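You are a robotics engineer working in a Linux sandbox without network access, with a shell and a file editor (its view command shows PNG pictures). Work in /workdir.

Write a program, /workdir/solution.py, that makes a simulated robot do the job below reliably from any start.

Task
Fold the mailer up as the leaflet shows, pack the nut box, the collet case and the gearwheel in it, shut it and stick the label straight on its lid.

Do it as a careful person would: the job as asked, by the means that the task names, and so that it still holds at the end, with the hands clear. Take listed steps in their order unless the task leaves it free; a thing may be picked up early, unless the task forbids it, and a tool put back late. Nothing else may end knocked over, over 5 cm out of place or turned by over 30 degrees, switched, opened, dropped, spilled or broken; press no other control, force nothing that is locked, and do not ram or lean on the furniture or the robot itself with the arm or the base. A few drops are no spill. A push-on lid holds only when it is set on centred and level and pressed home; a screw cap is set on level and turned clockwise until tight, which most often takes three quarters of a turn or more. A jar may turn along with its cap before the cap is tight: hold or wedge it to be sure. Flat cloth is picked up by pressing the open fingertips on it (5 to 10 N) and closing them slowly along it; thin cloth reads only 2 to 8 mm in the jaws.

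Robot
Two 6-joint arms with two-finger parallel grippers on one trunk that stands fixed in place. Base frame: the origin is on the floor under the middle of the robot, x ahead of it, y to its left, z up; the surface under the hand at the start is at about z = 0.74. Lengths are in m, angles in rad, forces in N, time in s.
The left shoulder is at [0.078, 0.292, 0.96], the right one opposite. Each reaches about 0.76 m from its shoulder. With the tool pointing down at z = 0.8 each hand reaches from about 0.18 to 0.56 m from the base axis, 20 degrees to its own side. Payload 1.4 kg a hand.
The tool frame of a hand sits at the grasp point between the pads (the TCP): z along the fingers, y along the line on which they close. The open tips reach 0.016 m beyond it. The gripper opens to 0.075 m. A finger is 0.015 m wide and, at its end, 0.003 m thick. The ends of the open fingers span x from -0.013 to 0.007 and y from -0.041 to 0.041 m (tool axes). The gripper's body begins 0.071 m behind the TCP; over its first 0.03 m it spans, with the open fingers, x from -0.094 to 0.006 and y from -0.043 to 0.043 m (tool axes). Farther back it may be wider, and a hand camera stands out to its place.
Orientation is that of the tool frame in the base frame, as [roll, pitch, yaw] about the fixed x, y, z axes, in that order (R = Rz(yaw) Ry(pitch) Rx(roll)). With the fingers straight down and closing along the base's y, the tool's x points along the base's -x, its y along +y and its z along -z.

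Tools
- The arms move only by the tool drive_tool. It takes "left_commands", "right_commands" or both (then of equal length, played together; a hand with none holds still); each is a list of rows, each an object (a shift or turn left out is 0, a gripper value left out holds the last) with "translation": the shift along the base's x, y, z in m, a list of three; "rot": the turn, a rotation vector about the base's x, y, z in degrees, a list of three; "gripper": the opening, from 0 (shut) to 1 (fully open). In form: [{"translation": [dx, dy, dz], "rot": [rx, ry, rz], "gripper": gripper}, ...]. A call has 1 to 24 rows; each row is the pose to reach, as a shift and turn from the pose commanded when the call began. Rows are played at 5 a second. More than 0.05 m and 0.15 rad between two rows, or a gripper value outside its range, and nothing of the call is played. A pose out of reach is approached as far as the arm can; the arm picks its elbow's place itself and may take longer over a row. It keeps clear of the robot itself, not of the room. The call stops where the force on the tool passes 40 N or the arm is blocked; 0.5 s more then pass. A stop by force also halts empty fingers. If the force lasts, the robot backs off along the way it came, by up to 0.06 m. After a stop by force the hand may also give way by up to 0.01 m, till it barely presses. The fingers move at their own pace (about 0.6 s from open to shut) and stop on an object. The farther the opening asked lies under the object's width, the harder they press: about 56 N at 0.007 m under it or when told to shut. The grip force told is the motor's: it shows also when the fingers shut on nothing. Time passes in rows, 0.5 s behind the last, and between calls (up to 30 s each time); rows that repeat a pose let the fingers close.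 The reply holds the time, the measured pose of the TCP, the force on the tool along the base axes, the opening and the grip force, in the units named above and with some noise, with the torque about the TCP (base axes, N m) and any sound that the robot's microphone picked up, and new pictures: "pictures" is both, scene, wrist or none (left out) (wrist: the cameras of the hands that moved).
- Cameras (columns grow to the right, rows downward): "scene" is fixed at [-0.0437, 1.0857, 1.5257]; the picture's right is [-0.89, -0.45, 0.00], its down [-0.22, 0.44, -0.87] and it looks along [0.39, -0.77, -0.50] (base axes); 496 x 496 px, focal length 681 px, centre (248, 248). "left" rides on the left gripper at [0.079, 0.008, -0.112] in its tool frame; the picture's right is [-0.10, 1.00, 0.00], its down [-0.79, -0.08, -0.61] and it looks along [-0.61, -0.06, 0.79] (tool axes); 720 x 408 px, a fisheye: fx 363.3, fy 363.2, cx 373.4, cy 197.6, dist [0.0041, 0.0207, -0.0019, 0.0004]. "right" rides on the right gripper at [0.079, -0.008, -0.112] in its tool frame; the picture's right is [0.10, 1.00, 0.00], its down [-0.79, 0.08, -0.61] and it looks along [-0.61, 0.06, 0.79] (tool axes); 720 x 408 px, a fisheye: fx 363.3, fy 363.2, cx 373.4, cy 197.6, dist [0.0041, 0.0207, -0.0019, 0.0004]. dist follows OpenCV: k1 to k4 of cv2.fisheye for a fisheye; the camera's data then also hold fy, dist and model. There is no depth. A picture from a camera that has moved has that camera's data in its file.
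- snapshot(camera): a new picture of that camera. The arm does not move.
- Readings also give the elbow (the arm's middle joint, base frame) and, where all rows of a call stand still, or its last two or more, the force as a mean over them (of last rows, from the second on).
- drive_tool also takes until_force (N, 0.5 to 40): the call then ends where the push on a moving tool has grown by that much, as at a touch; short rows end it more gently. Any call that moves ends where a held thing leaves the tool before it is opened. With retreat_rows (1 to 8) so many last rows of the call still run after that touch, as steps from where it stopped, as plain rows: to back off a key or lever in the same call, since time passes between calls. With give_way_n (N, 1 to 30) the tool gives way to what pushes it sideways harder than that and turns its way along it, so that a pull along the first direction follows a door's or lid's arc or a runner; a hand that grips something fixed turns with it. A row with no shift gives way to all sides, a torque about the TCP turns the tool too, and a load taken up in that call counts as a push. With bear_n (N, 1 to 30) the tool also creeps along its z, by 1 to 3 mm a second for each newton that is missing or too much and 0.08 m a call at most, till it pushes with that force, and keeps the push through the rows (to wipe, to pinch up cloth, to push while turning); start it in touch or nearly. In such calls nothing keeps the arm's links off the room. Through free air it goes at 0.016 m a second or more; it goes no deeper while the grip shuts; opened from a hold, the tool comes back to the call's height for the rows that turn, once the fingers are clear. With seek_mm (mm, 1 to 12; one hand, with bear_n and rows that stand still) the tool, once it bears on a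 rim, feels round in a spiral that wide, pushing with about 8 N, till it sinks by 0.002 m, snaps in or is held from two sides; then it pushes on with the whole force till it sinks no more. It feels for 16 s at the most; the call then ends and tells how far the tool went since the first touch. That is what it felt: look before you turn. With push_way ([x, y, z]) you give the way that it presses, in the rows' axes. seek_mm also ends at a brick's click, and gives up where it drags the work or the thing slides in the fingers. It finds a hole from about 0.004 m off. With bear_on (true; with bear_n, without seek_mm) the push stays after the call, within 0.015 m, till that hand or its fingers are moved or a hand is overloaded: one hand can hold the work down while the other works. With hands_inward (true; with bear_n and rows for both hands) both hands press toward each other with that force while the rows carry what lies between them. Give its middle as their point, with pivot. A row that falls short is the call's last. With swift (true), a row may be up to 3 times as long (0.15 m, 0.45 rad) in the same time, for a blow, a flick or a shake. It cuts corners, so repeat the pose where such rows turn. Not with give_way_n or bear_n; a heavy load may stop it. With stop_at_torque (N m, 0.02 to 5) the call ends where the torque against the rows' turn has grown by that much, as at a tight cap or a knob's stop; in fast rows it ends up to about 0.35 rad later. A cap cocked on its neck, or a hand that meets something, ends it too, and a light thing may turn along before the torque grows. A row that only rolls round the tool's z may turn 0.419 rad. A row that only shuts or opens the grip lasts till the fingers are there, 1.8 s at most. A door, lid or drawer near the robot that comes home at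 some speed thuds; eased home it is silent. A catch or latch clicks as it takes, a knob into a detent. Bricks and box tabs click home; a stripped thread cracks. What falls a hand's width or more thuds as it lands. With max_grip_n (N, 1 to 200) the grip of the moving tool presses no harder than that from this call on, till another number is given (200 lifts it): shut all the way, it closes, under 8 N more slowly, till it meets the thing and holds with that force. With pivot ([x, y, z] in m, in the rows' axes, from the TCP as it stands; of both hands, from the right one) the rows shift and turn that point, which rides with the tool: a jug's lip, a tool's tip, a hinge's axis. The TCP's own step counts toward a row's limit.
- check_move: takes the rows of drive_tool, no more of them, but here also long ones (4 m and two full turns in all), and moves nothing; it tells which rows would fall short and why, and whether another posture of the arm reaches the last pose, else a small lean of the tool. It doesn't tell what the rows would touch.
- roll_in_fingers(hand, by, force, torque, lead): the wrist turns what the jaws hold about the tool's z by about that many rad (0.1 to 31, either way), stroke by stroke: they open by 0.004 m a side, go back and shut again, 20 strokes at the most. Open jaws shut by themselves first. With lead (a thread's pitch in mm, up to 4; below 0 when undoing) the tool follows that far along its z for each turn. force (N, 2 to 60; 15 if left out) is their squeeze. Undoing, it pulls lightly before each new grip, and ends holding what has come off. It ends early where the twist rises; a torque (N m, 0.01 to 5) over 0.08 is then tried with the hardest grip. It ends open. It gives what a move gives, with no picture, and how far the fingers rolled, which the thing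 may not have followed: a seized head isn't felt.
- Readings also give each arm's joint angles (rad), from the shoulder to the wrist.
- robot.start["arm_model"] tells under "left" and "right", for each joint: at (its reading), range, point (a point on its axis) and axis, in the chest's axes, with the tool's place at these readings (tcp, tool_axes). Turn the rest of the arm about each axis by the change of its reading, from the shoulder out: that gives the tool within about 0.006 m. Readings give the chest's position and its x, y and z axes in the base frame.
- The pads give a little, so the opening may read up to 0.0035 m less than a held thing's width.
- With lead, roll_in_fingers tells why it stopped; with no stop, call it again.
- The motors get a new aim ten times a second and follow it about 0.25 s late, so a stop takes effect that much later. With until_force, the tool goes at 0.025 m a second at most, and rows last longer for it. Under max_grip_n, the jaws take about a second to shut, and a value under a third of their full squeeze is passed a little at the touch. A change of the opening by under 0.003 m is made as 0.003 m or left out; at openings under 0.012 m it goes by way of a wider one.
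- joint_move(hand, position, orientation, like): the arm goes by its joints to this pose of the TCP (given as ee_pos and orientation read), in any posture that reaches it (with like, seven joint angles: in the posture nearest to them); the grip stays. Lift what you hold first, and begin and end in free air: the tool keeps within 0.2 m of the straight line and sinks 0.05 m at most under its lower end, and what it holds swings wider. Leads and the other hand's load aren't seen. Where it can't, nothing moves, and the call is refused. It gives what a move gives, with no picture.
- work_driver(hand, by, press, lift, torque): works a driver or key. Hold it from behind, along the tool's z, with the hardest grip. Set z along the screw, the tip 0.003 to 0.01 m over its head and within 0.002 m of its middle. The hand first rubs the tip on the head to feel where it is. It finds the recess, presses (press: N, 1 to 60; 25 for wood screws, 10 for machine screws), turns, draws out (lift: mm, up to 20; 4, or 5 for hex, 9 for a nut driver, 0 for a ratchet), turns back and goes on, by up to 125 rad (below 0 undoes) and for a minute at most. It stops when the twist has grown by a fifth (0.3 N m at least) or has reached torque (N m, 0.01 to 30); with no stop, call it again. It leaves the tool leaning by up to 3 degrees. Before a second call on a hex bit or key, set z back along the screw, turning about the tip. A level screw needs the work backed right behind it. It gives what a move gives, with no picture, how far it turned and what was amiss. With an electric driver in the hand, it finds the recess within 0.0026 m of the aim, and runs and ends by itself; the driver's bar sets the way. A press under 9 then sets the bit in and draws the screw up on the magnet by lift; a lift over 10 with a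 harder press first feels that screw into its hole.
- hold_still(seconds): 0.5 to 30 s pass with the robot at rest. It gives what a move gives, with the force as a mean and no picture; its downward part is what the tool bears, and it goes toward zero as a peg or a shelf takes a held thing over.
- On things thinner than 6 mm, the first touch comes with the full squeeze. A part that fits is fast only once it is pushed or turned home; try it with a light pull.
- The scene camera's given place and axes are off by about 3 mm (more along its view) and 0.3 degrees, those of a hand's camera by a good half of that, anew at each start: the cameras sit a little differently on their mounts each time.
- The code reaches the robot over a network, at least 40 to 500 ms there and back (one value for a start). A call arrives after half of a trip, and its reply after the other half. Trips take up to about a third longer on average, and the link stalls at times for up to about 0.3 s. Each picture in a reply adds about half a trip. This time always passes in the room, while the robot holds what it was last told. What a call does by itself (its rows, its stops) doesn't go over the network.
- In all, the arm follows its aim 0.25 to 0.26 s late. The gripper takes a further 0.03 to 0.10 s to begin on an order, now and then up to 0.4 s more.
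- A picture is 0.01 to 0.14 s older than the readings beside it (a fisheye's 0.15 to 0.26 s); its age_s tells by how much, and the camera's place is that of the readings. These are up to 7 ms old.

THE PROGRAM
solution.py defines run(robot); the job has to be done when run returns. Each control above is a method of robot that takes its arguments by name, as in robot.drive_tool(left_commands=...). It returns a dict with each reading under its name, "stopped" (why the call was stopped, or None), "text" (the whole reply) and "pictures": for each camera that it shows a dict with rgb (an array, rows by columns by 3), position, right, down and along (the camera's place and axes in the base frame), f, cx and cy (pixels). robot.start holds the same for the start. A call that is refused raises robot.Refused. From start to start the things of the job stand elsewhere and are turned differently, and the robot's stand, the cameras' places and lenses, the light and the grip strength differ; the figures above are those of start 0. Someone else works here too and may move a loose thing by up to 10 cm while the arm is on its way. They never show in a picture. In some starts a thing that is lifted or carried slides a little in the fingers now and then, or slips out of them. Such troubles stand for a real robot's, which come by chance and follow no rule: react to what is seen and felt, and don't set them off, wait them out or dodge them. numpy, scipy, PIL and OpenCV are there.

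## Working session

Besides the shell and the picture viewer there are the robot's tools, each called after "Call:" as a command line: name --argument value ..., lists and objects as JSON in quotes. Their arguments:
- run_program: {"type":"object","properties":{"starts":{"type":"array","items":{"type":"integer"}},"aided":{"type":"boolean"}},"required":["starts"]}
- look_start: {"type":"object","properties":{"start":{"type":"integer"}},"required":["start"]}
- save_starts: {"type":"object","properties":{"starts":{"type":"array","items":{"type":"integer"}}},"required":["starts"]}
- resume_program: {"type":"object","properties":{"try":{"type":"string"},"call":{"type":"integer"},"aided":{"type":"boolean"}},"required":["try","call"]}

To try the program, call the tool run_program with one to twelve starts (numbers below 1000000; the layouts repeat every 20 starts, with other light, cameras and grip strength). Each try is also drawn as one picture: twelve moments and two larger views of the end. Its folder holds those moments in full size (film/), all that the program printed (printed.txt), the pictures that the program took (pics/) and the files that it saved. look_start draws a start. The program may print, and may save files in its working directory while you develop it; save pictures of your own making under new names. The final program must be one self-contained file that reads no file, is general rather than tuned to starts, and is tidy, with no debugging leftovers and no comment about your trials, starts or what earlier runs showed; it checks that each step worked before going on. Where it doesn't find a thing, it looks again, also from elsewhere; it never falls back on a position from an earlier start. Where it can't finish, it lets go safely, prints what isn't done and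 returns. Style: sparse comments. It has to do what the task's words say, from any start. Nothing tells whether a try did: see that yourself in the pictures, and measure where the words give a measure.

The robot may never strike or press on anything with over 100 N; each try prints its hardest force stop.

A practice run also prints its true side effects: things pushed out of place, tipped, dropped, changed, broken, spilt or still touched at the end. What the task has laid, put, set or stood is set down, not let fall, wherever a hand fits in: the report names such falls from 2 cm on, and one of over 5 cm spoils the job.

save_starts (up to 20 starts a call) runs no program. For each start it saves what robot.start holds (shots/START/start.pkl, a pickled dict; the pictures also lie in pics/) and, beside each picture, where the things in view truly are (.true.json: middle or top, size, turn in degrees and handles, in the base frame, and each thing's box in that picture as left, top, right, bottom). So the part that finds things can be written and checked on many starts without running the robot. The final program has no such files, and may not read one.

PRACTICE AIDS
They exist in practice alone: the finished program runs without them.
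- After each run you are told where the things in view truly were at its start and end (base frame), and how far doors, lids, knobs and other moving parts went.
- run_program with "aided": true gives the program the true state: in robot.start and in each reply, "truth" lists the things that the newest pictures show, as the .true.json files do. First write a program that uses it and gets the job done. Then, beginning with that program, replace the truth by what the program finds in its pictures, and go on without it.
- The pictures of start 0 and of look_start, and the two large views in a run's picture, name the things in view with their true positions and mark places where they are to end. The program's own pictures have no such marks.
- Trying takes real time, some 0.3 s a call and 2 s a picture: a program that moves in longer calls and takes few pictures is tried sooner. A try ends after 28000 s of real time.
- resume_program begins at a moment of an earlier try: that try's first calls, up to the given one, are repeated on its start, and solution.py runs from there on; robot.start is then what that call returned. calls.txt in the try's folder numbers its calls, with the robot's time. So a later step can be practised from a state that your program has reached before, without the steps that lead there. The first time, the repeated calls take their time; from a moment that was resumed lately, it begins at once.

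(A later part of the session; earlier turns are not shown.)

```bash
cd /workdir/sol; sed -n 441,868p p4.py
```

```text
        self.expect(back=(38, 16), lid=(0, 4), right_back_ear=(0, 4), left_back_ear=(0, 4))

        def G(wall, wing, skew):
            along = np.array([-sin(skew), cos(skew), 0])
            T = unfold(pose(), {'back': wall, 'right wing': wing})['right wing']
            R = T[:3, :3] @ np.c_[np.cross(UP, along), UP, along]
            return self.place(arm, apply(T, [177, -116, 1.5]), R, [-3, 0, 8])

        angles = [2, 5, 8, 12, 16, 20, *range(25, 66, 5), *range(68, 89, 4)]
        self.go(arm, [G(a, np.interp(a, [0, 55, 88], [55, 42, 8]), np.interp(a, [0, 88], [-14, 44])) for a in angles],
                [(1 + a / 100) * np.array([-sin(a), 0, cos(a)]) for a in angles], hold=1)
        self.go(arm, G(88, -3, 44), hold=2, max_grip_n=20)
        self.body.wait(5)
        self.go(arm, [G(80, -3, 44), G(72, 0, 44), G(66, 3, 42)], [ZERO], hold=1)
        self.go(arm, opening=60, hold=2)
        self.go(arm, back(arm.goal, 50))

    def push_back(self):
        """Hook the flap's edge, draw the lid over and stroke down it to the back wall."""
        arm = self.right
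        self.press(self.left, 0, 188, -90, 38, 20)
        x, _, z = apply(unfold(pose(), self.folds)['flap'], [273.5, 0, 1.5]) - [51.5, 0, 1.5]
        start, reach = math.degrees(math.atan2(z, x)), math.hypot(x, z)
        self.expect(back=(80, 16), lid=(4, 6), flap=(2, 5), right_back_ear=(0, 5), left_back_ear=(0, 5))
        way = lambda a: np.array([cos(a), 0, sin(a)])

        def G(radius, angle, yaw=0, pitch=0, depth=0):
            return self.place(arm, [51.5, 5, 1.5] + radius * way(angle), pitched(yaw, pitch), [4, 0, 16 - depth])

        self.travel(arm, G(reach + 23, start + 5, 20, 30), hold=0, max_grip_n=20)
        self.go(arm, G(reach + 18, start, 20, np.interp(start, [40, 75], [34, 22]), 28), hold=1)
        angles = np.linspace(start, 100, 9)
        poses = [G(reach - (a - start) / 20, a, 20 - (a - start) / 4, np.interp(a, [40, 75, 100], [32, 20, 4]), 28)
                 for a in angles]
        self.go(arm, poses, [0.9 * way(a + 90) - np.interp(a, [50, 80], [1, 0]) * way(a) for a in angles], hold=1)
        stroke = (192, 110), (150, 108), (105, 112), (97, 125), (75, 122), (57, 120)
        self.go(arm, [G(*station) for station in stroke], [1.8 * way(210)], step=12, hold=1)
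        self.overfold(arm, lambda a: (G(55, a), way(a + 90)), [125, 130, 136, 142])
        self.go(arm, [G(58, 115), G(65, 95), G(90, 80), G(130, 70, 0, 5), G(190, 66, 0, 15), G(250, 68, 10, 25)],
                [ZERO], step=20)

    # Ears and sides

    def hold_for(self, arm):
        """The other hand holds the mailer down while this one works on its side."""
        self.bring_to(arm.name)
        if arm is self.right:
            return self.press(self.left, -8, 55, -90, 38, 20)
        G = lambda z: self.place(self.right, [-24, -80, z], pitched(0, 41), RAIL)
        if not self.holds_at(self.right, G(68)):
            self.release()
            self.travel(self.right, back(G(110), 40), 30, hold=0, max_grip_n=22)
            self.go(self.right, [G(100), G(74)], hold=1, step=15)
            self.go(self.right, G(69), -4 * UP, step=1)
            self.pinch(self.right, 22)
            self.right.torque = self.frame[:3, :3] @ [-700, 0, 0]
            self.go(self.right, G(68), (2, 0, -20), hold=5)
            self.take_hold(self.right, (-10, -80))

    def fold_ear(self, arm, wall):
        self.hold_for(arm)
        ear, end = f'{arm.name} {wall} ear', 1 if wall == 'back' else -1
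        start, standing = self.folds[ear], self.folds[wall]
        self.eye.expect(ear, 80, 28)
        self.eye.expect(wall, standing, 1 if self.latched else 9)

        def path(angle, gap=0):
            if wall == 'front':
                R = leaning(arm.side, np.interp(angle, [0, 60], [115, 92]), 87, 45)
            else:
                R = leaning(arm.side, *(np.interp(angle, [-8, 20, 50, 90, 120, 143], values) for values in (
                    [45, 28, 2, -35, -42, -60], [90, 80, 70, 55, 56, 50], [38, 50, 52, 52, 53, 48])))
            # The finger's friction draws the back wall upright as long as it slides downward.
            x = 51.5 + np.interp(angle, [45, 140], [33, 21] if wall == 'back' else [13, 17])
            folds = {ear: angle, wall: np.interp(angle, [0, 35], [standing, 90])}
            return self.touch(arm, ear, end * x, arm.side * (119, 112, 107)[self.attempt % 3], R, folds, gap)

        G = path(start, 10)[0]
        self.travel(arm, back(G, 40, 15), hold=0, max_grip_n=20)
        self.go(arm, G, hold=1, step=15)
        angles = [start] + [a for a in (10, 20, 30, 45, 60, 75, 90, 105, 120, 130, 143) if a > start + 3]
        self.go(arm, [path(a)[0] for a in angles], [path(a)[1] * (0.7 + a / 150) for a in angles], step=8, hold=1)
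        self.body.wait(7)
        self.go(arm, [path(a)[0] for a in (120, 100, 80, 68)] + [path(64, 4)[0]], [ZERO], step=20)
        self.go(arm, back(arm.goal, 50, 30))
        self.look(arm, ear, wall)

    def stand_wall(self, arm, wall):
        """Nudge a wall upright; the friction in its crease keeps it there."""
        end, start = 1 if wall == 'back' else -1, self.folds[wall]
        R = leaning(arm.side, 5, 90, 30) if wall == 'back' else leaning(arm.side, 100, 87, 40)
        spot = (arm.name + ' wing', 148, arm.side * 88) if wall == 'back' else (wall, -83.5, arm.side * 70)
        G = lambda angle, gap=0: self.touch(arm, *spot, R, {wall: angle}, gap)[0]
        beside = self.shifted(G(start, 12), 0, arm.side * 50, 10)
        self.travel(arm, beside, hold=0)
        self.go(arm, G(start, 12), hold=1)
        self.go(arm, [G(start), G(94)], (-1.5 * end, 0, 0), hold=3, step=6)
        self.go(arm, [G(start, 12), beside], [ZERO])
        self.eye.expect(wall, 82, 8)

    def fold_side(self, arm):
        """One action toward a latched side: crease the inner wall, then the outer one, then roll it over."""
        self.hold_for(arm)
        name, s = arm.name, arm.side
        outer, inner = self.folds[name + ' outer'], self.folds[name + ' inner'] + self.folds[name + ' top']
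        slanting = [wall for wall in ('back', 'front') if self.folds[wall] < (80 if inner < 8 or outer >= 36 else 68)]
        if slanting and self.nudges < 2 + (outer >= 36) + self.failures:
            self.nudges += 1
            for wall in slanting:
                self.stand_wall(arm, wall)
        elif inner < 8:
            self.eye.expect(name + ' inner', 20, 12)
            self.pry(arm, (-33, s * 153.5), s * 90, 64.6, 50, 8)
        elif inner < 84 and outer < 8:
            self.eye.expect(name + ' inner', 88, 28)
            self.eye.expect(name + ' top', 5, 2)
            lean = lambda a: np.interp(a, [90, 150], [25, 10])
            self.swing(arm, (-25, s * 155.1), 63, inner + 1, 170, lean, 1.2, 18, 6)
        elif outer < 8:
            self.eye.expect(name + ' outer', 20, 12)
            self.swing(arm, (-28, s * 83.2), 72.5, 1, 52, lambda a: 18, 2.5, 22, 2)
        elif outer < 36:
            self.eye.expect(name + ' outer', 50, 14)
            self.swing(arm, (-28, s * 83.2), 72.5, outer + 1, 92, lambda a: 25, 2.5, 24, 6)
        else:
            self.eye.expect(name + ' outer', 55, 14)
            self.eye.expect(name + ' inner', 92, 10)
            self.eye.expect(name + ' top', 15, 12)
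            self.roll_over(arm, outer, min(inner, 102))
            self.latch(arm)
        self.look(arm, name + ' outer', name + ' inner')

    def roll_over(self, arm, outer, rolled):
        """Straddle the side with the open fingers, stand it up and roll the inner wall down."""
        name, s = arm.name, arm.side
        least = 5 if self.latched else 0  # leans the wrist away from the one that holds the other side

        def station(outer, rolled, roll=None, opening=None):
            T = unfold(pose(), side_folds(name, outer, rolled))
            inside, outside = apply(T[name + ' inner'], [8, s * 197, 0]), apply(T[name + ' outer'], [8, s * 131, 0])
            _, y, z = inside - [*outside[:2], min(outside[2], inside[2])]
            roll, opening = roll or max(math.degrees(math.atan2(z, abs(y))), least), opening or math.hypot(y, z)
            return self.place(arm, inside + 3 * abs(cos(outer + rolled)) * UP, rx(-s * roll) @ pitched(0, 33),
                              [-3, -s * opening / 2, 16]), opening

        G = station(outer, rolled, 37, 72)[0]
        self.travel(arm, back(G, 45, 20), 72, hold=0, max_grip_n=14)
        self.go(arm, back(G, 12), hold=1)
        for stations, force in (([(outer, rolled, 37, 72), (outer + 5, rolled + 2)], (0, 0, -0.5)),
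                                ([(70, rolled), (90, rolled)], (0, -s * 1.2, -0.5)),
                                ([(90, 130)], (0, -s * 0.7, -1)), ([(90, 150)], (0, 0, -0.5))):
            poses, openings = zip(*(station(*values) for values in stations))
            self.go(arm, [arm.goal, *poses], force, [arm.opening, *openings], hold=2, step=5, turn=5)
            if np.linalg.norm(self.lag(arm)) > 18 or arm.opening > openings[-1] + 9:
                raise Trouble('the inner wall does not go down')

    def latch(self, arm):
        """Press the ridge with the gripper's rail, the wall just enclosed by the fingers, till its tab clicks home."""
        s, clicks = arm.side, self.body.clicks
        G = lambda z, y=82, pitch=42: self.place(arm, [-24, s * y, z], pitched(0, pitch), RAIL)
        self.go(arm, self.place(arm, [4, s * 76, 40], pitched(0, 38), [4, 0, 16]), ZERO, 30, hold=1)
        self.go(arm, G(79, 80), hold=1, step=6)
        self.go(arm, G(71), -4 * UP, 21, step=1, hold=1)
        if arm.opening > 30:
            raise Trouble('the wall is not between the fingers')
        for opening in (9.9, 9 if self.failures % 2 == 0 else 11):
            self.go(arm, G(70), (2, 0, -13), 18, hold=4, max_grip_n=200)
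            self.go(arm, opening=opening, hold=5)
            for force in (22, 25, 28, 31):
                if self.body.clicks == clicks and arm.load < 31:
                    self.go(arm, G(70), (force / 5, 0, -force), hold=4)
                    self.go(arm, [G(70, pitch=46), G(70)], hold=2, turn=0.7)  # rocking frees the pads' friction
            if self.body.clicks > clicks:
                self.latched += [f'{arm.name} {part}' for part in ('outer', 'top', 'inner')]
                for hinge in ('front', 'back', arm.name + ' front ear', arm.name + ' back ear'):
                    self.eye.expect(hinge, 89, 1.5)
                self.go(arm, opening=15, hold=5)
                break
        self.go(arm, G(76), ZERO, hold=3)
        self.go(arm, opening=30, hold=3, max_grip_n=20)
        self.go(arm, [G(100), back(G(110), 40)])
        if self.body.clicks == clicks:
            raise Trouble('the tab does not click home')

    # Packing, shutting and labelling

    def pack(self, name):
        """Put the item in, or make sure that it is in. One that was let go in the box may be hidden there."""
        self.release()
        self.bring_to('lid')
        self.stand_by(self.right)
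        inside = (self.last_put == name or self.failures) and self.is_seen_inside(name)
        T = None if inside else self.find_item(name)
        if inside or (self.last_put == name if T is None else self.is_inside(T[:3, 3])):
            self.packed.append(name)
            self.loose.pop(name, None)
        elif T is None:
            raise Trouble(f'the {name} is not to be seen')
        elif (grasp := next(self.grasps(name, T, [35]), None)) is None:
            self.park(name)
        else:
            self.pick(name, *grasp)
            self.put_in(name)

    def put_in(self, name):
        arm, (y, floor) = self.left, BERTHS[name]
        G = lambda x, z: self.tip_at(arm, x, y, z, 0, 35, y / 5)
        self.travel(arm, self.tip_at(arm, -25, 150, 125, 0, 35), None, hold=0, step=25)
        self.go(arm, [G(-10, 110), G(2, 85)], step=25)
        self.check_grip(name)
        self.go(arm, [G(8, 60), G(8, floor + 14), G(8, floor + 4)], hold=2, step=12)
        self.check_grip(name)
        if self.lag(arm)[2] < -26:
            raise Trouble(f'the {name} does not go down')
        held = arm.opening
        self.go(arm, opening=held + 13, hold=3)
        if arm.opening < held + 4:
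            raise Trouble('the fingers have no room to open')
        self.taken_at, self.last_put = None, name
        self.go(arm, [G(8, 60), G(2, 85), G(-10, 110)], step=25)
        self.look(arm)

    def is_seen_inside(self, name):
        views = self.views_of(self.left, apply(self.frame, [-25, 0, 10]), 260, SIDE_TURNS)
        return self.first_find(views, name, TABLE + CARD + BERTHS[name][1], self.is_inside) is not None

    def is_inside(self, point):
        return (np.abs(apply(inv(self.frame), point)[:2]) < (45, 70)).all()

    def fold_flap(self):
        """Crease the flap only so far that it still springs against the front wall: that keeps the lid shut."""
        self.bring_to('lid')
        arm, clamp = self.right, self.tip_at(self.left, 50, 61, 112, -90, 64)
        self.release()
        self.travel(self.left, back(clamp, 85), 50, hold=0, max_grip_n=24)
        self.go(self.left, clamp, hold=2, step=15)
        self.pinch(self.left, 24)
        self.go(self.left, clamp, -8 * UP, hold=3)
        self.take_hold(self.left, (50, 61))

        def path(angle, gap=0):
            yaw = np.interp(angle, [0, 90], [5, 25])
            R = leaning(arm.side, yaw, yaw, np.interp(angle, [0, 60, 110, 150], [30, 26, 36, 52]))
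            return self.touch(arm, 'flap', np.interp(angle, [0, 40, 90], [257.5, 263.5, 265.5]), 0, R,
                              {'flap': angle, 'lid': 1}, gap)

        start = self.folds['flap']
        self.expect(flap=(66, 20), lid=(2, 5), left_wing=(0, 5))
        self.fold_in(arm, path, start, 121, 1.8, 4, (0, 0, 40), (-80, -30, 0), braced=True)
        self.release()
        self.look(arm, 'flap', 'lid', first=1)

    def fold_wing(self, arm):
        wing, s = arm.name + ' wing', arm.side
        self.release()
        self.stand_by(arm)
        self.hold_front(arm.other, self.spot('lid'))
        self.look(arm, 'lid', wing)

        def path(angle, gap=0):
            toward = np.interp(angle, [0, 60, 100, 145], [88, 82, 65, 45])
            yaw = toward - np.interp(angle, [0, 80], [30, 75])
            R = leaning(s, yaw, toward, np.interp(angle, [0, 70, 130], [48, 60, 66]))
            folds = {wing: angle, 'lid': np.interp(angle, [0, 20, 90, 130], [self.folds['lid'], 4, 3, -2])}
            x, y = ((0, 109), (5, 105), (2, 113))[self.attempt % 3]
            return self.touch(arm, wing, x + np.interp(angle, [0, 60, 110], [163, 153, 148]), s * y, R, folds, gap)

        start = self.folds[wing]
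        self.eye.expect(wing, 92, 30)
        self.expect(lid=(1, 4))
        self.fold_in(arm, path, start, 155, 2.2, 6, (0, s * 60, 30), (-30, s * 60, 30))
        self.look(arm, wing)

    def shut_lid(self):
        self.release()
        if self.folds['lid'] < 20:
            self.bring_to('lid')
        self.stand_by(self.right)
        tucked = self.folds['lid'] > 64 and self.folds['flap'] > 85
        if tucked:
            self.travel(self.left, self.tip_at(self.left, -30, 0, 125, -28, 30), max_grip_n=20)
        else:
            self.tuck(self.left, self.right)
        self.expect(lid=(82, 20), flap=(90, 12))
        self.press_lid(self.left, -35, 0, 10, 6, -28)
        self.stand_by(self.left)
        for stand in (1, 0):
            self.look(self.right, 'lid', first=stand)
        self.shut = self.folds['lid'] > 76

    def tuck(self, arm, guide):
        """One hand draws the lid down by its ridge while the other guides the flap behind the front wall."""
        start, flap = self.folds['lid'], min(self.folds['flap'], 95)

        def ridge(lid, up=0):
            yaw = np.interp(lid, [10, 40], [35, 56])
            point = apply(unfold(pose(), {'back': 89, 'lid': lid})['lid'], [217, 18, 0]) + up * UP
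            R = leaning(1, yaw, yaw, np.interp(lid, [0, 30, 50, 70], [66, 64, 62, 60]))
            return self.place(arm, point, R, [4, 0, -6])

        def nose(lid, angle, gap=0):
            R = leaning(-1, 62, 62, np.interp(lid + angle, [125, 165], [54, 60]))
            x = np.interp(lid, [50, 64], [261.5, 249.5])
            return self.touch(guide, 'flap', x, -24, R, {'lid': lid, 'flap': angle}, gap)

        def firm(lid):
            """A lid that has been creased before is slack near its rest."""
            return np.clip((lid - start) / 22, np.clip(1 - start / 12, 0.2, 1), 1)

        self.expect(lid=(50, 25), flap=(80, 15))
        self.travel(arm, ridge(start, 35), hold=0, max_grip_n=20)
        self.go(arm, ridge(start, 15), hold=1)
        angles = [start] + [a for a in (3, 6, 10, 15, 20, 25, 30, 35, 40, 46) if a > start]
        pulls = [firm(a) * (3.1 - a / 55) * np.array([-sin(18), 0, -cos(18)]) for a in angles]
        self.go(arm, [ridge(a) for a in angles], pulls, step=4, hold=1)
        self.folds['lid'] = 46
        G = nose(46, flap, 10)[0]
        self.travel(guide, self.shifted(G, -30, -50, 20), hold=0, max_grip_n=20)
        self.go(guide, G, hold=1)
        for stations in ([(46, a) for a in np.linspace(flap, 119, 6)],
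                         [(50, 118), (54, 116), (58, 114), (62, 112), (66, 111)]):
            poses, ways = zip(*(nose(*station) for station in stations))
            pushes = [(0.7 + (angle - flap) / 27) * way for (_, angle), way in zip(stations, ways)]
            pulls = [firm(lid) * np.array([-1.1, 0, -1.8]) for lid, _ in stations]
            self.body.move({arm: self.plan(arm, [ridge(lid) for lid, _ in stations], pulls),
                            guide: self.plan(guide, list(poses), pushes)}, step=3, hold=2)
        self.go(guide, self.shifted(guide.goal, -40, -50, 20), [ZERO])
        self.go(arm, [ridge(72), ridge(78)], -3 * UP, step=4, hold=1)
        self.go(arm, ridge(78, 15), [ZERO], hold=1)
        self.go(arm, self.tip_at(arm, -35, 0, 115, -28, 30))

    def press_lid(self, arm, x, y, force, seconds, yaw, stay=False):
        G = lambda z: self.tip_at(arm, x, y, LID_TOP + z, yaw, 30)
        self.go(arm, G(28))
        for push, hold, sink in ((3, 1, 11), (force, 3, 20)):
            self.go(arm, G(0), -push * UP, step=3, hold=hold)
            if not -9 < self.lag(arm)[2] < sink:
                raise Trouble('the lid is not felt at its height')
        self.body.wait(seconds)
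        if not stay:
            self.go(arm, G(35), [ZERO])

    def find_label(self, arm, frame, height, name='label', turns=VIEW_TURNS):
        """The label's pose at this height over a frame, with its length pointing away from the robot."""
        point = apply(frame, height * UP)
        views = self.views_of(arm, point, 230, turns)
        found = self.first_find(views, name, point[2], lambda p: math.dist(p, point) < 120)
        return None if found is None else pose(found[:3, 3], rz((heading(found) + 90) % 180 - 90))

    def stick_label(self):
        self.release()
        if self.label == 'on the dispenser':
            self.peel_label(self.right)
        if self.label == 'in the hand':
            self.lay_label(self.right, self.left)
        self.smooth_label(self.left)

    def peel_label(self, arm):
        """Pinch the corner that stands out over the dispenser and draw the label off."""
        self.stand_by(arm.other)
        label = self.find_label(arm, self.bench, LABEL_HEIGHT)
        if label is None:
            raise Trouble('the label is not to be seen')
        R = rz(65) @ ry(-72) @ rz(-90) @ DOWN
        grip = pose(LABEL_GRIP - R @ TIP, R)
        arm.contact = TIP
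        self.travel(arm, back(label @ grip, 45), 30, max_grip_n=20)
        self.go(arm, label @ grip, hold=2, step=10)
        self.go(arm, opening=0, hold=5)
        self.label = 'in the hand'
        self.go(arm, [label @ pose(shift) @ grip for shift in ((-5, 0, 12), (-12, 0, 30), (-50, 0, 50))], step=4)

    def lay_label(self, arm, helper):
        """Hold the label over the lid, let the other hand press its free end down, then slip out from under it."""
        self.expect(lid=(90, 1.5))
        self.look(helper, first=1)
        R, mend = rz(64) @ ry(-74) @ rz(-90) @ DOWN, pose()
        G = lambda z, x=0, y=0: mend @ self.place(arm, LABEL_GRIP + [x + 1, y - 1, LID_TOP + z], R)
        self.travel(arm, G(70, 20, -60), None, hold=0, step=20)
        self.go(arm, G(55, 4, 2), hold=2, step=20)
        label = self.find_label(helper, self.frame, LID_TOP + 41, 'drooping label', SIDE_TURNS)
        if label is None:
            if self.find_label(arm, self.bench, LABEL_HEIGHT) is not None:
                self.label = 'on the dispenser'
            raise Trouble('the label is not in the fingers')
        seen = offset(self.frame, label)
        x, y, turn = seen - np.clip(seen, (3, -5, -13), (8, 8, 3))  # a well-held label droops and twists this much
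        mend = self.frame @ inv(pose([x, y, 0], rz(turn))) @ inv(self.frame)
        self.go(arm, [G(35, 4, 2), G(20, 1.3, 0.7), G(8), G(4)], hold=1, step=3)
        self.travel(helper, self.tip_at(helper, 25, 10, LID_TOP + 45, -60, 30), hold=0)
        self.press_lid(helper, 25, 10, 7, 0.5, -60)
        self.press_lid(helper, -5, 12, 7, 0.5, -60, stay=True)
        self.go(arm, opening=12, hold=3)
        self.label = 'on the lid'
        self.go(arm, [G(10), G(10, -5, -40)], step=2)
        self.go(arm, G(60, -10, -80))
        self.go(helper, back(helper.goal, 0, 35), [ZERO])

    def smooth_label(self, arm):
        self.stand_by(arm.other)
        self.travel(arm, self.tip_at(arm, -32, -20, LID_TOP + 45, -45, 30), hold=0)
        for x, y in ((-32, -20), (-34, 14), (0, -15), (30, -18)):
            self.press_lid(arm, x, y, 7, 0.5, -45)
        self.expect(lid=(88, 6))
        self.look(arm, 'lid')
        label = self.find_label(arm, self.frame, LID_TOP)
        if label is None or gap(label, self.frame)[1] > 15:
            raise Trouble('the label does not lie straight on the lid')
        self.label, self.shut = 'stuck', False

    def finish(self):
        self.back_off()
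        for arm in self.arms:
            self.stand_by(arm)


def run(robot):
    job = Job(robot)
    try:
        for what, done, action, most in job.steps():
            if not job.achieve(done, action, most):
                print(f'Not done: {what}, and all that follows.')
                break
        else:
            print('The mailer is folded, packed, shut and labelled.')
        job.finish()
    except Trouble as trouble:
        print('Stopped:', trouble)
```

```bash
cd /workdir/sol; cat p1.py
```

```text
"""Fold the mailer, pack it, shut it and label it.

Lengths are in mm, forces in N, joint angles in rad and all other angles in degrees.
The mailer's frame lies under the middle of its base: x toward the lid, y to the left, z up.
"""
import math
import re
from contextlib import suppress
from functools import partial
from itertools import chain, islice

import cv2
import numpy as np
from scipy.linalg import block_diag
from scipy.spatial.distance import cdist
from scipy.spatial.transform import Rotation

TABLE = 740.0
UP = np.array([0.0, 0.0, 1.0])
DOWN = np.diag([-1.0, 1.0, -1.0])


class Trouble(Exception):
    """A step did not go as planned."""


# ---------------------------------------------------------------- geometry

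def sin(a):
    return math.sin(math.radians(a))


def cos(a):
    return math.cos(math.radians(a))


def rotv(v):
    return cv2.Rodrigues(np.array(v, float))[0]


def logr(R):
    return Rotation.from_matrix(R).as_rotvec()


def from_axes(axes):
    return Rotation.from_matrix(np.transpose(axes)).as_matrix()


def rx(a):
    return rotv([math.radians(a), 0, 0])


def ry(a):
    return rotv([0, math.radians(a), 0])


def rz(a):
    return rotv([0, 0, math.radians(a)])


def pose(p=(0, 0, 0), R=np.eye(3)):
    T = np.eye(4)
    T[:3, :3], T[:3, 3] = R, p
    return T


def inv(T):
    return pose(-T[:3, :3].T @ T[:3, 3], T[:3, :3].T)


def apply(T, P):
    return np.asarray(P, float) @ T[:3, :3].T + T[:3, 3]


def heading(T):
    return math.degrees(math.atan2(T[1, 0], T[0, 0]))


def on_table(x, y, yaw=0):
    return pose([x, y, TABLE], rz(yaw))


def offset(A, B):
    """Pose B as seen from pose A on the table: x, y and heading."""
    T = inv(A) @ B
    return np.array([T[0, 3], T[1, 3], heading(T)])


def gap(A, B):
    """Distance and angle between two poses."""
    return np.linalg.norm(B[:3, 3] - A[:3, 3]), math.degrees(np.linalg.norm(logr(B[:3, :3] @ A[:3, :3].T)))


def between(A, B, u):
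    return pose(A[:3, 3] + (B[:3, 3] - A[:3, 3]) * u, rotv(logr(B[:3, :3] @ A[:3, :3].T) * u) @ A[:3, :3])


def row_count(A, B, step, turn):
    d, a = gap(A, B)
    return max(1, math.ceil(max(d / step, a / turn) - 1e-6))


def back(T, d, up=0):
    """The tool pose T drawn back along the fingers and raised."""
    return pose(up * UP - d * T[:3, 2]) @ T


def pitched(yaw, pitch, roll=0):
    return rz(yaw) @ ry(-pitch) @ rx(roll) @ DOWN


def leaning(side, yaw, toward, lean):
    """Fingers that lean toward an azimuth; both azimuths count inward for the given side."""
    return rotv(math.radians(lean) * np.array([sin(-side * toward), -cos(toward), 0])) @ rz(-side * yaw) @ DOWN


# ---------------------------------------------------------------- the blank

CARD = 3.0


def cut_blank():
    """Each panel as (parent, point on its hinge, hinge axis, outline)."""
    def mirrored(half):
        return half + [(x, -y) for x, y in half[::-1] if y]

    notch = [(-116.5 + 10 * cos(a), 10 * sin(a)) for a in (0, 30, 60, 90)]
    panels = {
        'base': (None, (0, 0), (1, 0), mirrored([(-51.5, 83.2), (51.5, 83.2)])),
        'front': ('base', (-51.5, 0), (-1, 0), mirrored(notch + [(-116.5, 80), (-51.5, 80)])),
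        'back': ('base', (51.5, 0), (1, 0), mirrored([(51.5, 80), (116.5, 80)])),
        'lid': ('back', (116.5, 0), (1, 0), mirrored([(116.5, 72.5), (215.5, 72.5)])),
        'flap': ('lid', (215.5, 0), (1, 0), mirrored([(215.5, 68), (258, 68), (266, 65), (272, 59), (275, 50)]))}
    ear = [(54.5, 80), (54.5, 125), (57, 128), (99, 128), (112, 105), (114.5, 80)]
    inner = [(-49, 155.1), (-46.5, 218.1), (-9, 218.1), (-9, 221), (9, 221), (9, 218.1), (46.5, 218.1), (49, 155.1)]
    wing = [(118.5, 72.5), (121, 83), (128, 97), (141, 113), (157, 125), (165, 128), (190, 128), (209, 72.5)]
    for n, s in (('left ', 1), ('right ', -1)):
        for name, parent, y, outline in (
                ('front ear', 'front', 80, [(-x, y) for x, y in ear]), ('back ear', 'back', 80, ear),
                ('outer', 'base', 83.2, [(-53, 83.2), (-53, 148.3), (53, 148.3), (53, 83.2)]),
                ('top', n + 'outer', 148.3, [(-49, 148.3), (-49, 155.1), (49, 155.1), (49, 148.3)]),
                ('inner', n + 'top', 155.1, inner), ('wing', 'lid', 72.5, wing)):
            panels[n + name] = (parent, (0, s * y), (0, s), [(x, s * y) for x, y in outline])
    return {name: (parent, np.r_[hinge, CARD / 2], np.array([d[1], -d[0], 0.0]), np.array(outline, np.float32))
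            for name, (parent, hinge, d, outline) in panels.items()}


PANELS = cut_blank()
HINGES = list(PANELS)[1:]


def unfold(frame, folds):
    """The frame of each panel, to be applied to its coordinates on the flat blank."""
    T = {'base': frame}
    for name in HINGES:
        parent, hinge, axis, _ = PANELS[name]
        R = rotv(axis * math.radians(folds.get(name, 0)))
        T[name] = T[parent] @ pose(hinge - R @ hinge, R)
    return T


# ---------------------------------------------------------------- arms

JOINTS = [0, 1, 3, 4, 5, 6]
STIFFNESS = 1e3 * np.array([80, 80, 80, 10, 10, 10.0])
# How far off each arm may be: joint zeros, joint gains, shoulder shift and tilt, camera shift and turn.
ARM_DOUBT = np.r_[0.015, 0.02, 0.02, 0.035, 0.035, 0.045, [0.008] * 6, 2, 2, 2, 0.008, 0.018, 1.8, 1.8, 4, [0.003] * 3]
TURN_WEIGHT = 30
TRUNK = 168, 848  # its front face and its top
TIP = np.array([-3.0, 0, 16])
FINGER = np.array([(-3, 2, 12, 5), (0, 3, 0, 5), (-16, 3, 0, 5)] + [(x, 5, -20, 6) for x in (-2, -19, -36)]
                  + [(x, 8, -38, 8) for x in (-4, -32, -60)] + [(x, 15, -53, 14) for x in (-8, -46, -84)], float)
PALM = np.array([(x, y, -71, 15) for x in (-81, -55, -30, -5) for y in (-31, 0, 31)]
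                + [(-44, 0, z, 36) for z in (-115, -155)] + [(-44, 0, z, 50) for z in (-205, -265)]
                + [(15, 0, -126, 13), (42, 0, -126, 13), (83, 0, -119, 27)], float)


def hand_parts(opening):
    """Spheres (x, y, z, radius) in the tool frame: two fingers and the rest of the hand."""
    return [(FINGER + [0, opening / 2, 0, 0]) * [1, s, 1, 1] for s in (1, -1)] + [PALM]


class Arm:
    """The kinematics of one arm, its errors, its readings and what it was last told."""

    def __init__(self, name, start):
        model, chest = start['arm_model'][name], np.array(start['chest position'])
        self.name, self.side = name, 1 if name == 'left' else -1
        self.q0, self.limits = np.array(model['at'])[JOINTS], np.array(model['range'])[JOINTS] + [0.08, -0.08]
        self.limits[2, 0] = 0.4  # a straight elbow misreads forces
        self.points = 1e3 * (np.array(model['point'])[JOINTS] + chest)
        self.axes = np.array(model['axis'])[JOINTS]
        self.axes /= np.linalg.norm(self.axes, axis=1)[:, None]
        self.cross = np.cross(np.eye(3), self.axes[:, None])
        self.tool = pose(1e3 * (model['tcp'] + chest), from_axes(model['tool_axes']))
        self.errors = np.zeros(len(ARM_DOUBT))
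        self.contact = TIP
        self.cast = np.full(3, 4.7)
        self.read(start)
        self.forget()
        self.in_step = True

    def read(self, reply):
        get = lambda key: reply[f'{self.name}_{key}']
        self.q = np.array(get('joint angles'))[JOINTS]
        self.reading = pose(1e3 * np.array(get('ee_pos')), Rotation.from_euler('xyz', get('orientation')).as_matrix())
        self.opening, self.load = 1e3 * get('opening'), np.linalg.norm(get('wrist_force'))

    def forget(self):
        """After a stop the arm stands where it is, and its aim is not exactly known."""
        self.command, self.goal, self.force, self.torque = self.reading, self.pose(), np.zeros(3), np.zeros(3)
        self.in_step = False

    def chain(self, q):
        """Joint points, joint axes and tool pose, for one posture or many."""
        a = (np.asarray(q) - self.q0)[..., None, None]
        T = np.zeros(a.shape[:-2] + (4, 4))
        T[..., :3, :3] = np.eye(3) + np.sin(a) * self.cross + (1 - np.cos(a)) * (self.cross @ self.cross)
        T[..., :3, 3] = self.points - (T[..., :3, :3] @ self.points[..., None])[..., 0]
        T[..., 3, 3] = 1
        for i in range(1, 6):
            T[..., i, :, :] = T[..., i - 1, :, :] @ T[..., i, :, :]
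        R = T[..., :3, :3]
        return ((R @ self.points[..., None])[..., 0] + T[..., :3, 3], (R @ self.axes[..., None])[..., 0],
                T[..., 5, :, :] @ self.tool)

    def fk(self, q):
        return self.chain(q)[2]

    def jacobian(self, q):
        """The tool pose, and how each joint shifts the contact point and turns the tool."""
        points, axes, T = self.chain(q)
        return T, np.vstack([np.cross(axes, apply(T, self.contact) - points).T, axes.T])

    def ik(self, G, q, rounds=40):
        """The posture for pose G and by how much it misses. At a limit the turn gives way, not the contact point."""
        for _ in range(rounds):
            T, J = self.jacobian(q)
            J[3:] *= TURN_WEIGHT
            miss = np.r_[apply(G - T, self.contact), TURN_WEIGHT * cv2.Rodrigues(G[:3, :3] @ T[:3, :3].T)[0].ravel()]
            for _ in range(3):
                dq = np.linalg.solve(J.T @ J + (3 + 5 * np.linalg.norm(miss)) * np.eye(6), J.T @ miss)
                barred = (q <= self.limits[:, 0]) & (dq < 0) | (q >= self.limits[:, 1]) & (dq > 0)
                if not barred.any():
                    break
                J[:, barred] = 0
            if np.abs(dq).max() < 1e-4:
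                break
            q = np.clip(q + dq / max(1, np.abs(dq).max() / 0.4), *self.limits.T)
        return q, np.linalg.norm(miss)

    def posture(self, G):
        return min((self.ik(G, q) for q in (self.q, self.q0)), key=lambda found: round(found[1]))

    def offsets(self, q):
        return self.errors[:6] + self.errors[6:12] * (q - self.q0)

    def shoulder(self):
        R = rotv([*self.errors[15:17], 0])
        return pose(self.errors[12:15] + self.points[0] - R @ self.points[0], R)

    def corrected(self, q, reading):
        return self.shoulder() @ self.fk(q + self.offsets(q)) @ inv(self.fk(q)) @ reading

    def pose(self):
        return self.corrected(self.q, self.reading)

    def lag(self):
        return apply(self.goal, self.contact) - apply(self.pose(), self.contact)

    def command_for(self, G, q, force):
        """The pose to ask for, so that the soft arm truly is at G while it pushes with this force."""
        G = inv(self.shoulder()) @ G
        for _ in range(4):
            q, miss = self.ik(G, q)
            if miss > 15:
                raise Trouble(f'a pose is out of reach of the {self.name} hand')
            bend = self.jacobian(q)[1].T @ np.r_[force, self.torque] / STIFFNESS
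            asked = np.clip(q - self.offsets(q) + bend, *(self.limits + [-0.06, 0.06]).T)
            centres, radii = self.spheres([q, asked], 50)
            beyond = centres[..., ::2] - TRUNK
            depth = (radii + 4 - np.linalg.norm(np.maximum(beyond, 0), axis=2) - np.minimum(beyond.max(2), 0)).max()
            if depth < 0.5:
                break
            point, R = apply(G, self.contact), ry(min(depth / 2, 6))  # lean away from the trunk
            G = pose(point - R @ point, R) @ G
        return self.fk(asked), q

    def spheres(self, Q, opening):
        """Centres and radii of spheres that fill the hand and the forearm, for each posture."""
        points, _, T = self.chain(Q)
        hand = np.vstack(hand_parts(opening))
        centres = hand[:, :3] @ T[:, :3, :3].transpose(0, 2, 1) + T[:, None, :3, 3]
        u = np.array([0, 0.3, 0.6, 0.9])[:, None]
        return (np.concatenate([centres, points[:, 3:4] * (1 - u) + points[:, 2:3] * u], 1),
                np.r_[hand[:, 3], [48] * len(u)])


def block(frame, low, high, margin):
    low, high = np.array(low, float), np.array(high, float)
    return frame @ pose((low + high) / 2), (high - low) / 2, margin


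def clearance(P, blocks):
    """How far each point stays outside the margins round these blocks."""
    frames, half, margin = map(np.array, zip(*blocks))
    out = np.abs((P - frames[:, None, :3, 3]) @ frames[:, :3, :3]) - half[:, None]
    return (np.sqrt((np.maximum(out, 0) ** 2).sum(2)) + np.minimum(out.max(2), 0) - margin[:, None]).min(0)


class Body:
    """Plays paths of true tool poses, with forces, on the two arms."""

    def __init__(self, robot):
        self.robot = robot
        self.left, self.right = self.arms = Arm('left', robot.start), Arm('right', robot.start)
        self.left.other, self.right.other = self.right, self.left
        self.clicks = 0

    def call(self, tool, **arguments):
        try:
            reply = getattr(self.robot, tool)(**arguments)
        except self.robot.Refused as refusal:
            raise Trouble(str(refusal)) from None
        if 'left_ee_pos' in reply:
            for arm in self.arms:
                arm.read(reply)
        self.clicks += bool(re.search(r'heard.*click', reply['text']))
        return reply

    def wait(self, seconds):
        self.call('hold_still', seconds=seconds)

    def move(self, plans, step=30, turn=7, hold=0, **options):
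        """Each plan is (poses, force, opening); force and opening are one value or a list with one for each pose.

        A single force is reached gradually, at the end of the move.
        """
        ways = {arm: [arm.goal] + plan[0] for arm, plan in plans.items()}
        marks = []
        for i in range(len(next(iter(ways.values()))) - 1):
            n = max(row_count(way[i], way[i + 1], step, turn) for way in ways.values())
            marks += [(i, k / n) for k in range(1, n + 1)]
        marks += marks[-1:] * hold
        rows, last = [], {arm: arm.command for arm in plans}
        q, start = {arm: arm.q for arm in plans}, {arm: arm.force for arm in plans}
        for k, (i, u) in enumerate(marks):
            row = {}
            for arm, (_, force, opening) in plans.items():
                listed = lambda v: v[min(max(i - 1, 0), len(v) - 1)] * (1 - u) + v[min(i, len(v) - 1)] * u
                if np.ndim(force) == 2:
                    arm.force = listed(force)
                elif force is not None:
                    arm.force = start[arm] + (force - start[arm]) * (k + 1) / len(marks)
                arm.goal = between(ways[arm][i], ways[arm][i + 1], u)
                command, q[arm] = arm.command_for(arm.goal, q[arm], arm.force)
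                row[arm] = command, listed(opening) if np.ndim(opening) else opening
            rows += self.rows_to(last, row, 45, 8)
            last = {arm: row[arm][0] for arm in plans}
        self.play(rows, options)

    @staticmethod
    def rows_to(poses, row, step, turn):
        n = max(row_count(poses[arm], row[arm][0], step, turn) for arm in row)
        return [{arm: (between(poses[arm], T, k / n), opening) for arm, (T, opening) in row.items()}
                for k in range(1, n + 1)]

    def play(self, rows, options):
        """Send the rows, and take them up again where a call ended only because card left the fingers."""
        tries = 4
        while rows:
            commands = {}
            for arm in rows[0]:
                commands[arm.name + '_commands'] = listed = []
                for T, opening in (row[arm] for row in rows[:24]):
                    listed.append({'translation': ((T[:3, 3] - arm.command[:3, 3]) / 1e3).tolist(),
                                   'rot': np.degrees(logr(T[:3, :3] @ arm.command[:3, :3].T)).tolist()})
                    if opening is not None:
                        listed[-1]['gripper'] = float(np.clip(opening / 75, 0, 1))
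                arm.command = T
            reply = self.call('drive_tool', **commands, **options)
            why = reply['stopped'] or ''
            if 'left the tool' in why and tries:
                idle = {arm: (arm.command, None) for arm in self.arms}
                rows = [{**idle, **row} for row in rows[int(re.findall(r'\d+', why)[0]) - 1:]]
                for arm in self.arms:
                    arm.command, arm.in_step = arm.reading, False
                rows[:1] = self.rows_to({arm: arm.command for arm in self.arms}, rows[0], 20, 4)
                tries -= 1
                continue
            short = re.search(r'^(left|right) hand.*', reply['text'], re.M)
            if why or short:
                for arm in self.arms:
                    arm.forget()
                raise Trouble(why or short[0])
            rows = rows[24:]

    def get_in_step(self, arm):
        """In free air, make the robot's aim exactly the one that is kept here."""
        if not arm.in_step:
            like = np.zeros(7)
            like[JOINTS] = arm.q
            with suppress(Trouble):
                self.call('joint_move', hand=arm.name, position=(arm.command[:3, 3] / 1e3).tolist(), like=like.tolist(),
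                          orientation=Rotation.from_matrix(arm.command[:3, :3]).as_euler('xyz').tolist())
                arm.in_step = True

    def intrusion(self, arm, Q, opening, blocks):
        """How far the arm reaches into the margins round the blocks and the other arm, for each posture."""
        centres, radii = arm.spheres(np.atleast_2d(Q), opening)
        P = centres.reshape(-1, 3)
        others, sizes = arm.other.spheres([arm.other.q + arm.other.offsets(arm.other.q)], arm.other.opening)
        nearest = np.minimum(clearance(P, blocks), (cdist(P, others[0]) - sizes - 20).min(1))
        return (radii - nearest.reshape(len(centres), -1)).max(1)

    def route(self, arm, G, opening, blocks):
        """Postures that lead to pose G and keep clear of things."""
        first = arm.ik(arm.goal, arm.q)[0]
        last, miss = arm.posture(G)
        if miss > 15:
            raise Trouble(f'a pose is out of reach of the {arm.name} hand')
        at_start, at_end = self.intrusion(arm, [first, last], opening, blocks)

        def judge(vias):
            stops = [first, *vias, last]
            Q = np.vstack([np.linspace(a, b, 2 + int(np.abs(b - a) @ [16, 16, 14, 10, 8, 5]))[:-1]
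                           for a, b in zip(stops, stops[1:])] + [last])
            run = np.r_[0, np.cumsum(np.linalg.norm(np.diff(Q, axis=0) * [400, 400, 350, 250, 200, 120], axis=1))]
            allowed = np.maximum(0, np.maximum(at_start - run / 4, at_end - (run[-1] - run) / 4))
            excess = np.maximum(0, self.intrusion(arm, Q, opening, blocks) - allowed)
            return (excess ** 2).sum() + run[-1] / 30, excess.max(), vias, Q

        best = judge(np.linspace(first, last, 4)[1:3])
        if best[1] > 2:
            backs = (0, 0), (50, 20), (20, 80), (70, 130)
            outs, ins = ([arm.ik(back(T, *b), q, 15)[0] for b in backs] for T, q in ((arm.goal, first), (G, last)))
            best = min([best] + [judge(np.array([a, b])) for a in outs for b in ins], key=lambda found: found[0])
        random = np.random.default_rng(0)
        for k in range(250):
            if best[1] < 3:
                break
            shift = random.normal(size=(2, 6)) * (random.random((2, 6)) < 0.5) * (0.08, 0.3)[k % 2]
            best = min(best, judge(np.clip(best[2] + shift, *arm.limits.T)), key=lambda found: found[0])
        return list(arm.fk(best[3][1:-1])) + [G], best[1]
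```

```bash
cd /workdir/sol; cat rv.py; echo ------; cat elb.py; echo ------; cat blk.py; echo -----; cat mk; echo ----; cat chk.py; ls /workdir | head -30; ls /workdir/tries 2>/dev/null | tail -30
```

```text
# rv.py RUN:N ... : replays looks and draws them
import sys,json,pickle,glob,time
exec(''.join(open(f'/workdir/sol/p{i}.py').read() for i in(1,2,3,4))); exec(open('/workdir/sol/wrap.py').read().split('_real_call,')[0])
_t=open('/workdir/sol/tv.py').read(); exec(_t[_t.index('def drawview'):_t.index('NAMES=')]); np.set_printoptions(suppress=True,precision=1,linewidth=200)
import rp
CACHE={}
def log(run):
    if run not in CACHE: CACHE.clear(); CACHE[run]=pickle.load(open(f'/workdir/runs/{run}/log.pkl','rb'))
    return CACHE[run]
def num(run,n):
    a=sorted({int(f.split('/')[-1].split('_')[0]) for f in glob.glob(f'/workdir/runs/{run}/pics/*.png')}); b=[c['n'] for c in log(run)['calls'] if c.get('pic',c['truth'] is not None)]
    return a[1:][b.index(n)] if len(a)-1>=len(b) else a[b.index(n)]
def picture(run,n,cam):
    n=num(run,n)
    f=f'/workdir/runs/{run}/pics/{n:03d}_{cam}'; p=json.load(open(f+'.json')); p['rgb']=cv2.imread(f+'.png')[...,::-1].copy(); return p
def restore(run,state):
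    class R: start=log(run)['start']
    j=Job(R); load_job(j,state); return j
def replay(run,e):
    j=restore(run,e['before']); v=View(getattr(j,e['arm']),picture(run,e['n'],e['arm'])); ok=j.see(v,e['flat'])
    return j,v,dict(e,ok=ok,fit=0,frame=j.frame,folds=j.folds)
if __name__=='__main__':
    ims=[]
    for a in sys.argv[1:]:
        run,n=a.split(':'); n=int(n); run=run if 'start' in run else run.replace('_','_start'); e=[e for e in log(run)['sees'] if e['n']==n]
        if e:
            j,v,r=replay(run,e[0]); print(run,rp.seeline(r),' '.join(f'{rp.sh(h)}{x:.0f}' for h,x in e[0]['tf'].items() if abs(x)>3)); ims.append(drawedges(j.eye,v,drawview(j.eye,v,a)))
        else:
            n=min((c['n'] for c in log(run)['calls'] if c['pic']),key=lambda k:abs(k-n)); a+=f'>{n}'
            f=sorted(glob.glob(f'/workdir/runs/{run}/pics/{num(run,n):03d}_*.png'))[0]; im=cv2.imread(f)
            if im.shape[0]==496: im=cv2.resize(im[130:400,60:496] if len(sys.argv)<8 else im[150:360,100:470],(720,408),interpolation=cv2.INTER_CUBIC)
            cv2.putText(im,a,(4,16),0,0.55,(0,255,255),1); ims.append(im)
    if len(ims)>4: ims=[cv2.resize(i,None,fx=.7,fy=.7,interpolation=cv2.INTER_AREA) for i in ims]
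    sheet(ims,2 if len(ims)<5 else 3)
------
import sys,glob,pickle,collections,numpy as np
G=collections.defaultdict(list); B=collections.defaultdict(list)
for f in [f for p in sys.argv[1:] for f in sorted(glob.glob(f'/workdir/runs/{p}_*/log.pkl'))]:
    run=f.split('/')[3]; C=pickle.load(open(f,'rb'))['calls']
    if run=='129_start97': continue
    for c,nx in zip(C,C[1:]):
        if c['tool']!='drive_tool': continue
        w='.'.join(x.split(':')[0] for x in c['where'] if x.split(':')[0] not in('first_find','stick_label'))
        for k in c['moved']:
            d=c['arms'][k]; lag=np.linalg.norm((d['goal']-d['pose'])[:3,3])
            if d['q'][2]<0.7: G[k,w].append((d['q'][2],lag,np.linalg.norm(d['felt'])))
            if nx['tool']=='snapshot': B[min(round(d['q'][2]*10),12)].append(lag)
            if c['stopped'] and 'limit' in c['stopped']: print('STOP',run,c['n'],k,w[-50:],'elbow %.2f'%d['q'][2])
for k,v in sorted(G.items()): v=np.array(v); print(k,len(v),'min %.2f'%v[:,0].min(),'F max %.0f'%v[:,2].max())
print({k/10:(len(v),round(np.median(v),1),round(max(v))) for k,v in sorted(B.items())})
------
import sys; A=sys.argv[1:]; sys.argv=sys.argv[:1]; __name__='x'; exec(open('rv.py').read())
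np.set_printoptions(precision=2)
for run in [f.split('/')[3] for p in A for f in sorted(glob.glob(f'/workdir/runs/{p}_*/log.pkl'))]:
    C=log(run)['calls']
    for a,b in zip(C,C[1:]):
        if b['tool']=='snapshot' and a['tool']=='drive_tool' and a['where'][-1].startswith('travel'):
            k=a['moved'][0]; d=b['arms'][k]; lag=(d['goal']-d['pose'])[:3,3]
            if np.linalg.norm(lag)>9: print(run,a['n'],a['where'][-4:-1],k,'lag',lag.round(),'F',d['felt'],'q',d['q'])
-----
#!/usr/bin/env python3
# mk [final] | mk KEY=VALUE ... [cp=RUN:N]
import sys,pickle,base64,glob,py_compile
src=''.join(open(f'/workdir/sol/p{i}.py').read() for i in(1,2,3,4)); O=dict(TMAX='4000',LAST='99',FIX='12',SCENE='1',FILM='()',CP='None'); extra=''
if sys.argv[1:]!=['final']:
    for a in sys.argv[1:]:
        k,v=a.split('=',1)
        if k=='cp':
            C=[]
            for w in v.split(','):
                r,n=w.split(':'); r=r if 'start' in r else r.replace('_','_start'); L=pickle.load(open(glob.glob(f'/workdir/runs/{r}/log.pkl')[0],'rb')); e=[e for e in L['acts']+([dict(cp=L['last'],n=L['calls'][-1]['n'],t=L['calls'][-1]['t'],step=L['acts'][-1]['step'],what='end')] if 'last' in L else []) if e['n']<=int(n)][-1]
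                C.append(dict(start=L['start'],cp=e['cp'],n=e['n'],step=e['step'],t=e['t'],run=r)); print('resume',r,'at call',e['n'],e['what'])
            O['CP']='pickle.loads(__import__("zlib").decompress(__import__("base64").b64decode(%r)))'%base64.b64encode(__import__('zlib').compress(pickle.dumps(C)))
        elif k=='x': extra=open(v).read()
        else: O[k]=v
    src+=open('/workdir/sol/wrap.py').read()+''.join(f'{k}={v}\n' for k,v in O.items())+extra
open('/workdir/solution.py','w').write(src); py_compile.compile('/workdir/solution.py',doraise=True)
----
# chk.py RUN : packed box (hand camera) and end view for each try
import sys,glob,cv2,numpy as np,re
ims=[]
for d in sorted(glob.glob(f'/workdir/runs/{sys.argv[1]}_start*')):
    P=sorted(f for f in glob.glob(d+'/pics/*.png') if 'scene' not in f); s=''.join(f.split('_')[-1][0] for f in P)
    m=max(re.finditer('l+',s),key=lambda m:(len(m[0])>=9,m.end())); a=cv2.imread(P[m.end()-1])[40:340,170:570]
    b=cv2.imread([f for f in P if 'left' in f][-1-int(sys.argv[2]) if len(sys.argv)>2 else -1])[40:340,170:570]
    im=cv2.resize(np.hstack([a,b]),None,fx=.62,fy=.62,interpolation=cv2.INTER_AREA); cv2.putText(im,d.split('start')[1],(4,16),0,0.55,(0,255,255),1); ims.append(im)
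while len(ims)%3: ims.append(0*ims[0])
cv2.imwrite('/workdir/v/a.png',np.vstack([np.hstack(ims[i:i+3]) for i in range(0,len(ims),3)]))
__pycache__
dev
ear2.pkl
pics
runs
shots
sol
solution.py
start0
sup_129.pkl
v
```

```bash
cd /workdir/sol; sed -n '/^def find_thing/,$p' p2.py; cat t77.py; ls /workdir/shots | head -50
```

```text
def find_thing(view, name, height, where, shade=0):
    """The pose of a thing that lies at this height and at a point that `where` accepts, or None."""
    like, shape = colour_of(view, name, shade) * view.free, SHAPES[name]
    posed = lambda p: pose([p[0], p[1], height], rz(p[2]))
    score = lambda p: fill(view, like, apply(posed(p), shape))[0]
    _, _, stats, centres = cv2.connectedComponentsWithStats(np.uint8(like > 0))
    best, found = 0.6, None
    for area, centre in zip(stats[1:, 4], view.at_height(centres[1:], height + shape[:, 2].mean())):
        if area < 80 or not where(centre) or not 0.4 < area / fill(view, like, apply(posed(centre), shape))[1] < 1.8:
            continue
        starts = [np.r_[centre[:2], yaw] for yaw in (range(-60, 91, 30) if name != 'gearwheel' else [0])]
        place, inside = climb(score, max(starts, key=score), [4, 4, 8 * (name != 'gearwheel')], 4)
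        size = fill(view, like, apply(posed(place), shape))[1]
        spill = fill(view, np.maximum(like, 0), apply(posed(place), 1.5 * shape))[0] - inside
        if (inside - 0.5 * spill) / size > best:
            best, found = (inside - 0.5 * spill) / size, posed(place)
    return found
from rp import *
X=[]
for pat in ('12[1259]',):
  for name,L in logs(pat):
    C=L['calls']; n=0
    for i,c in enumerate(C):
        w=[x.split(':')[0] for x in c['where'] if 'inject' not in x]
        if w and w[-1]=='slide' and len(c['moved'])==2 and abs(c['arms']['l']['force'][2]+2.5)<.01 and not c['stopped']:
            if C[i+1]['arms']['l']['force'][2]<-2: continue
            lag={h:(apply(a['goal'],a['contact'])-apply(a['pose'],a['contact']))[:2] for h,a in c['arms'].items()}
            spot=[k for k in C[i:] if k['frame'] is not c['frame'] and gap(k['frame'],c['frame'])[0]>0.01][0]['frame']
            e=[e for e in L['sees'] if e['n']>c['n']][0]; n+=1
            X.append([*offset(c['frame'],spot),*(lag['l']+lag['r'])/2,(lag['l']-lag['r'])[0],*offset(spot,e['frame'])])
    print(n,end=' ')
X=np.array(X); print(len(X)); np.set_printoptions(precision=2)
for k,nm in((6,'x'),(7,'y'),(8,'yaw')):
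    A=np.c_[np.ones(len(X)),X[:,3:6]]; b,*_=np.linalg.lstsq(A,X[:,k],rcond=None); print(nm,X[:,k].mean().round(1),X[:,k].std().round(1),b,(X[:,k]-A@b).std().round(1))
print(X[:,3:6].mean(0),X[:,3:6].std(0))
0
1
10
11
12
13
14
15
16
17
18
19
2
3
4
5
6
7
8
9
```

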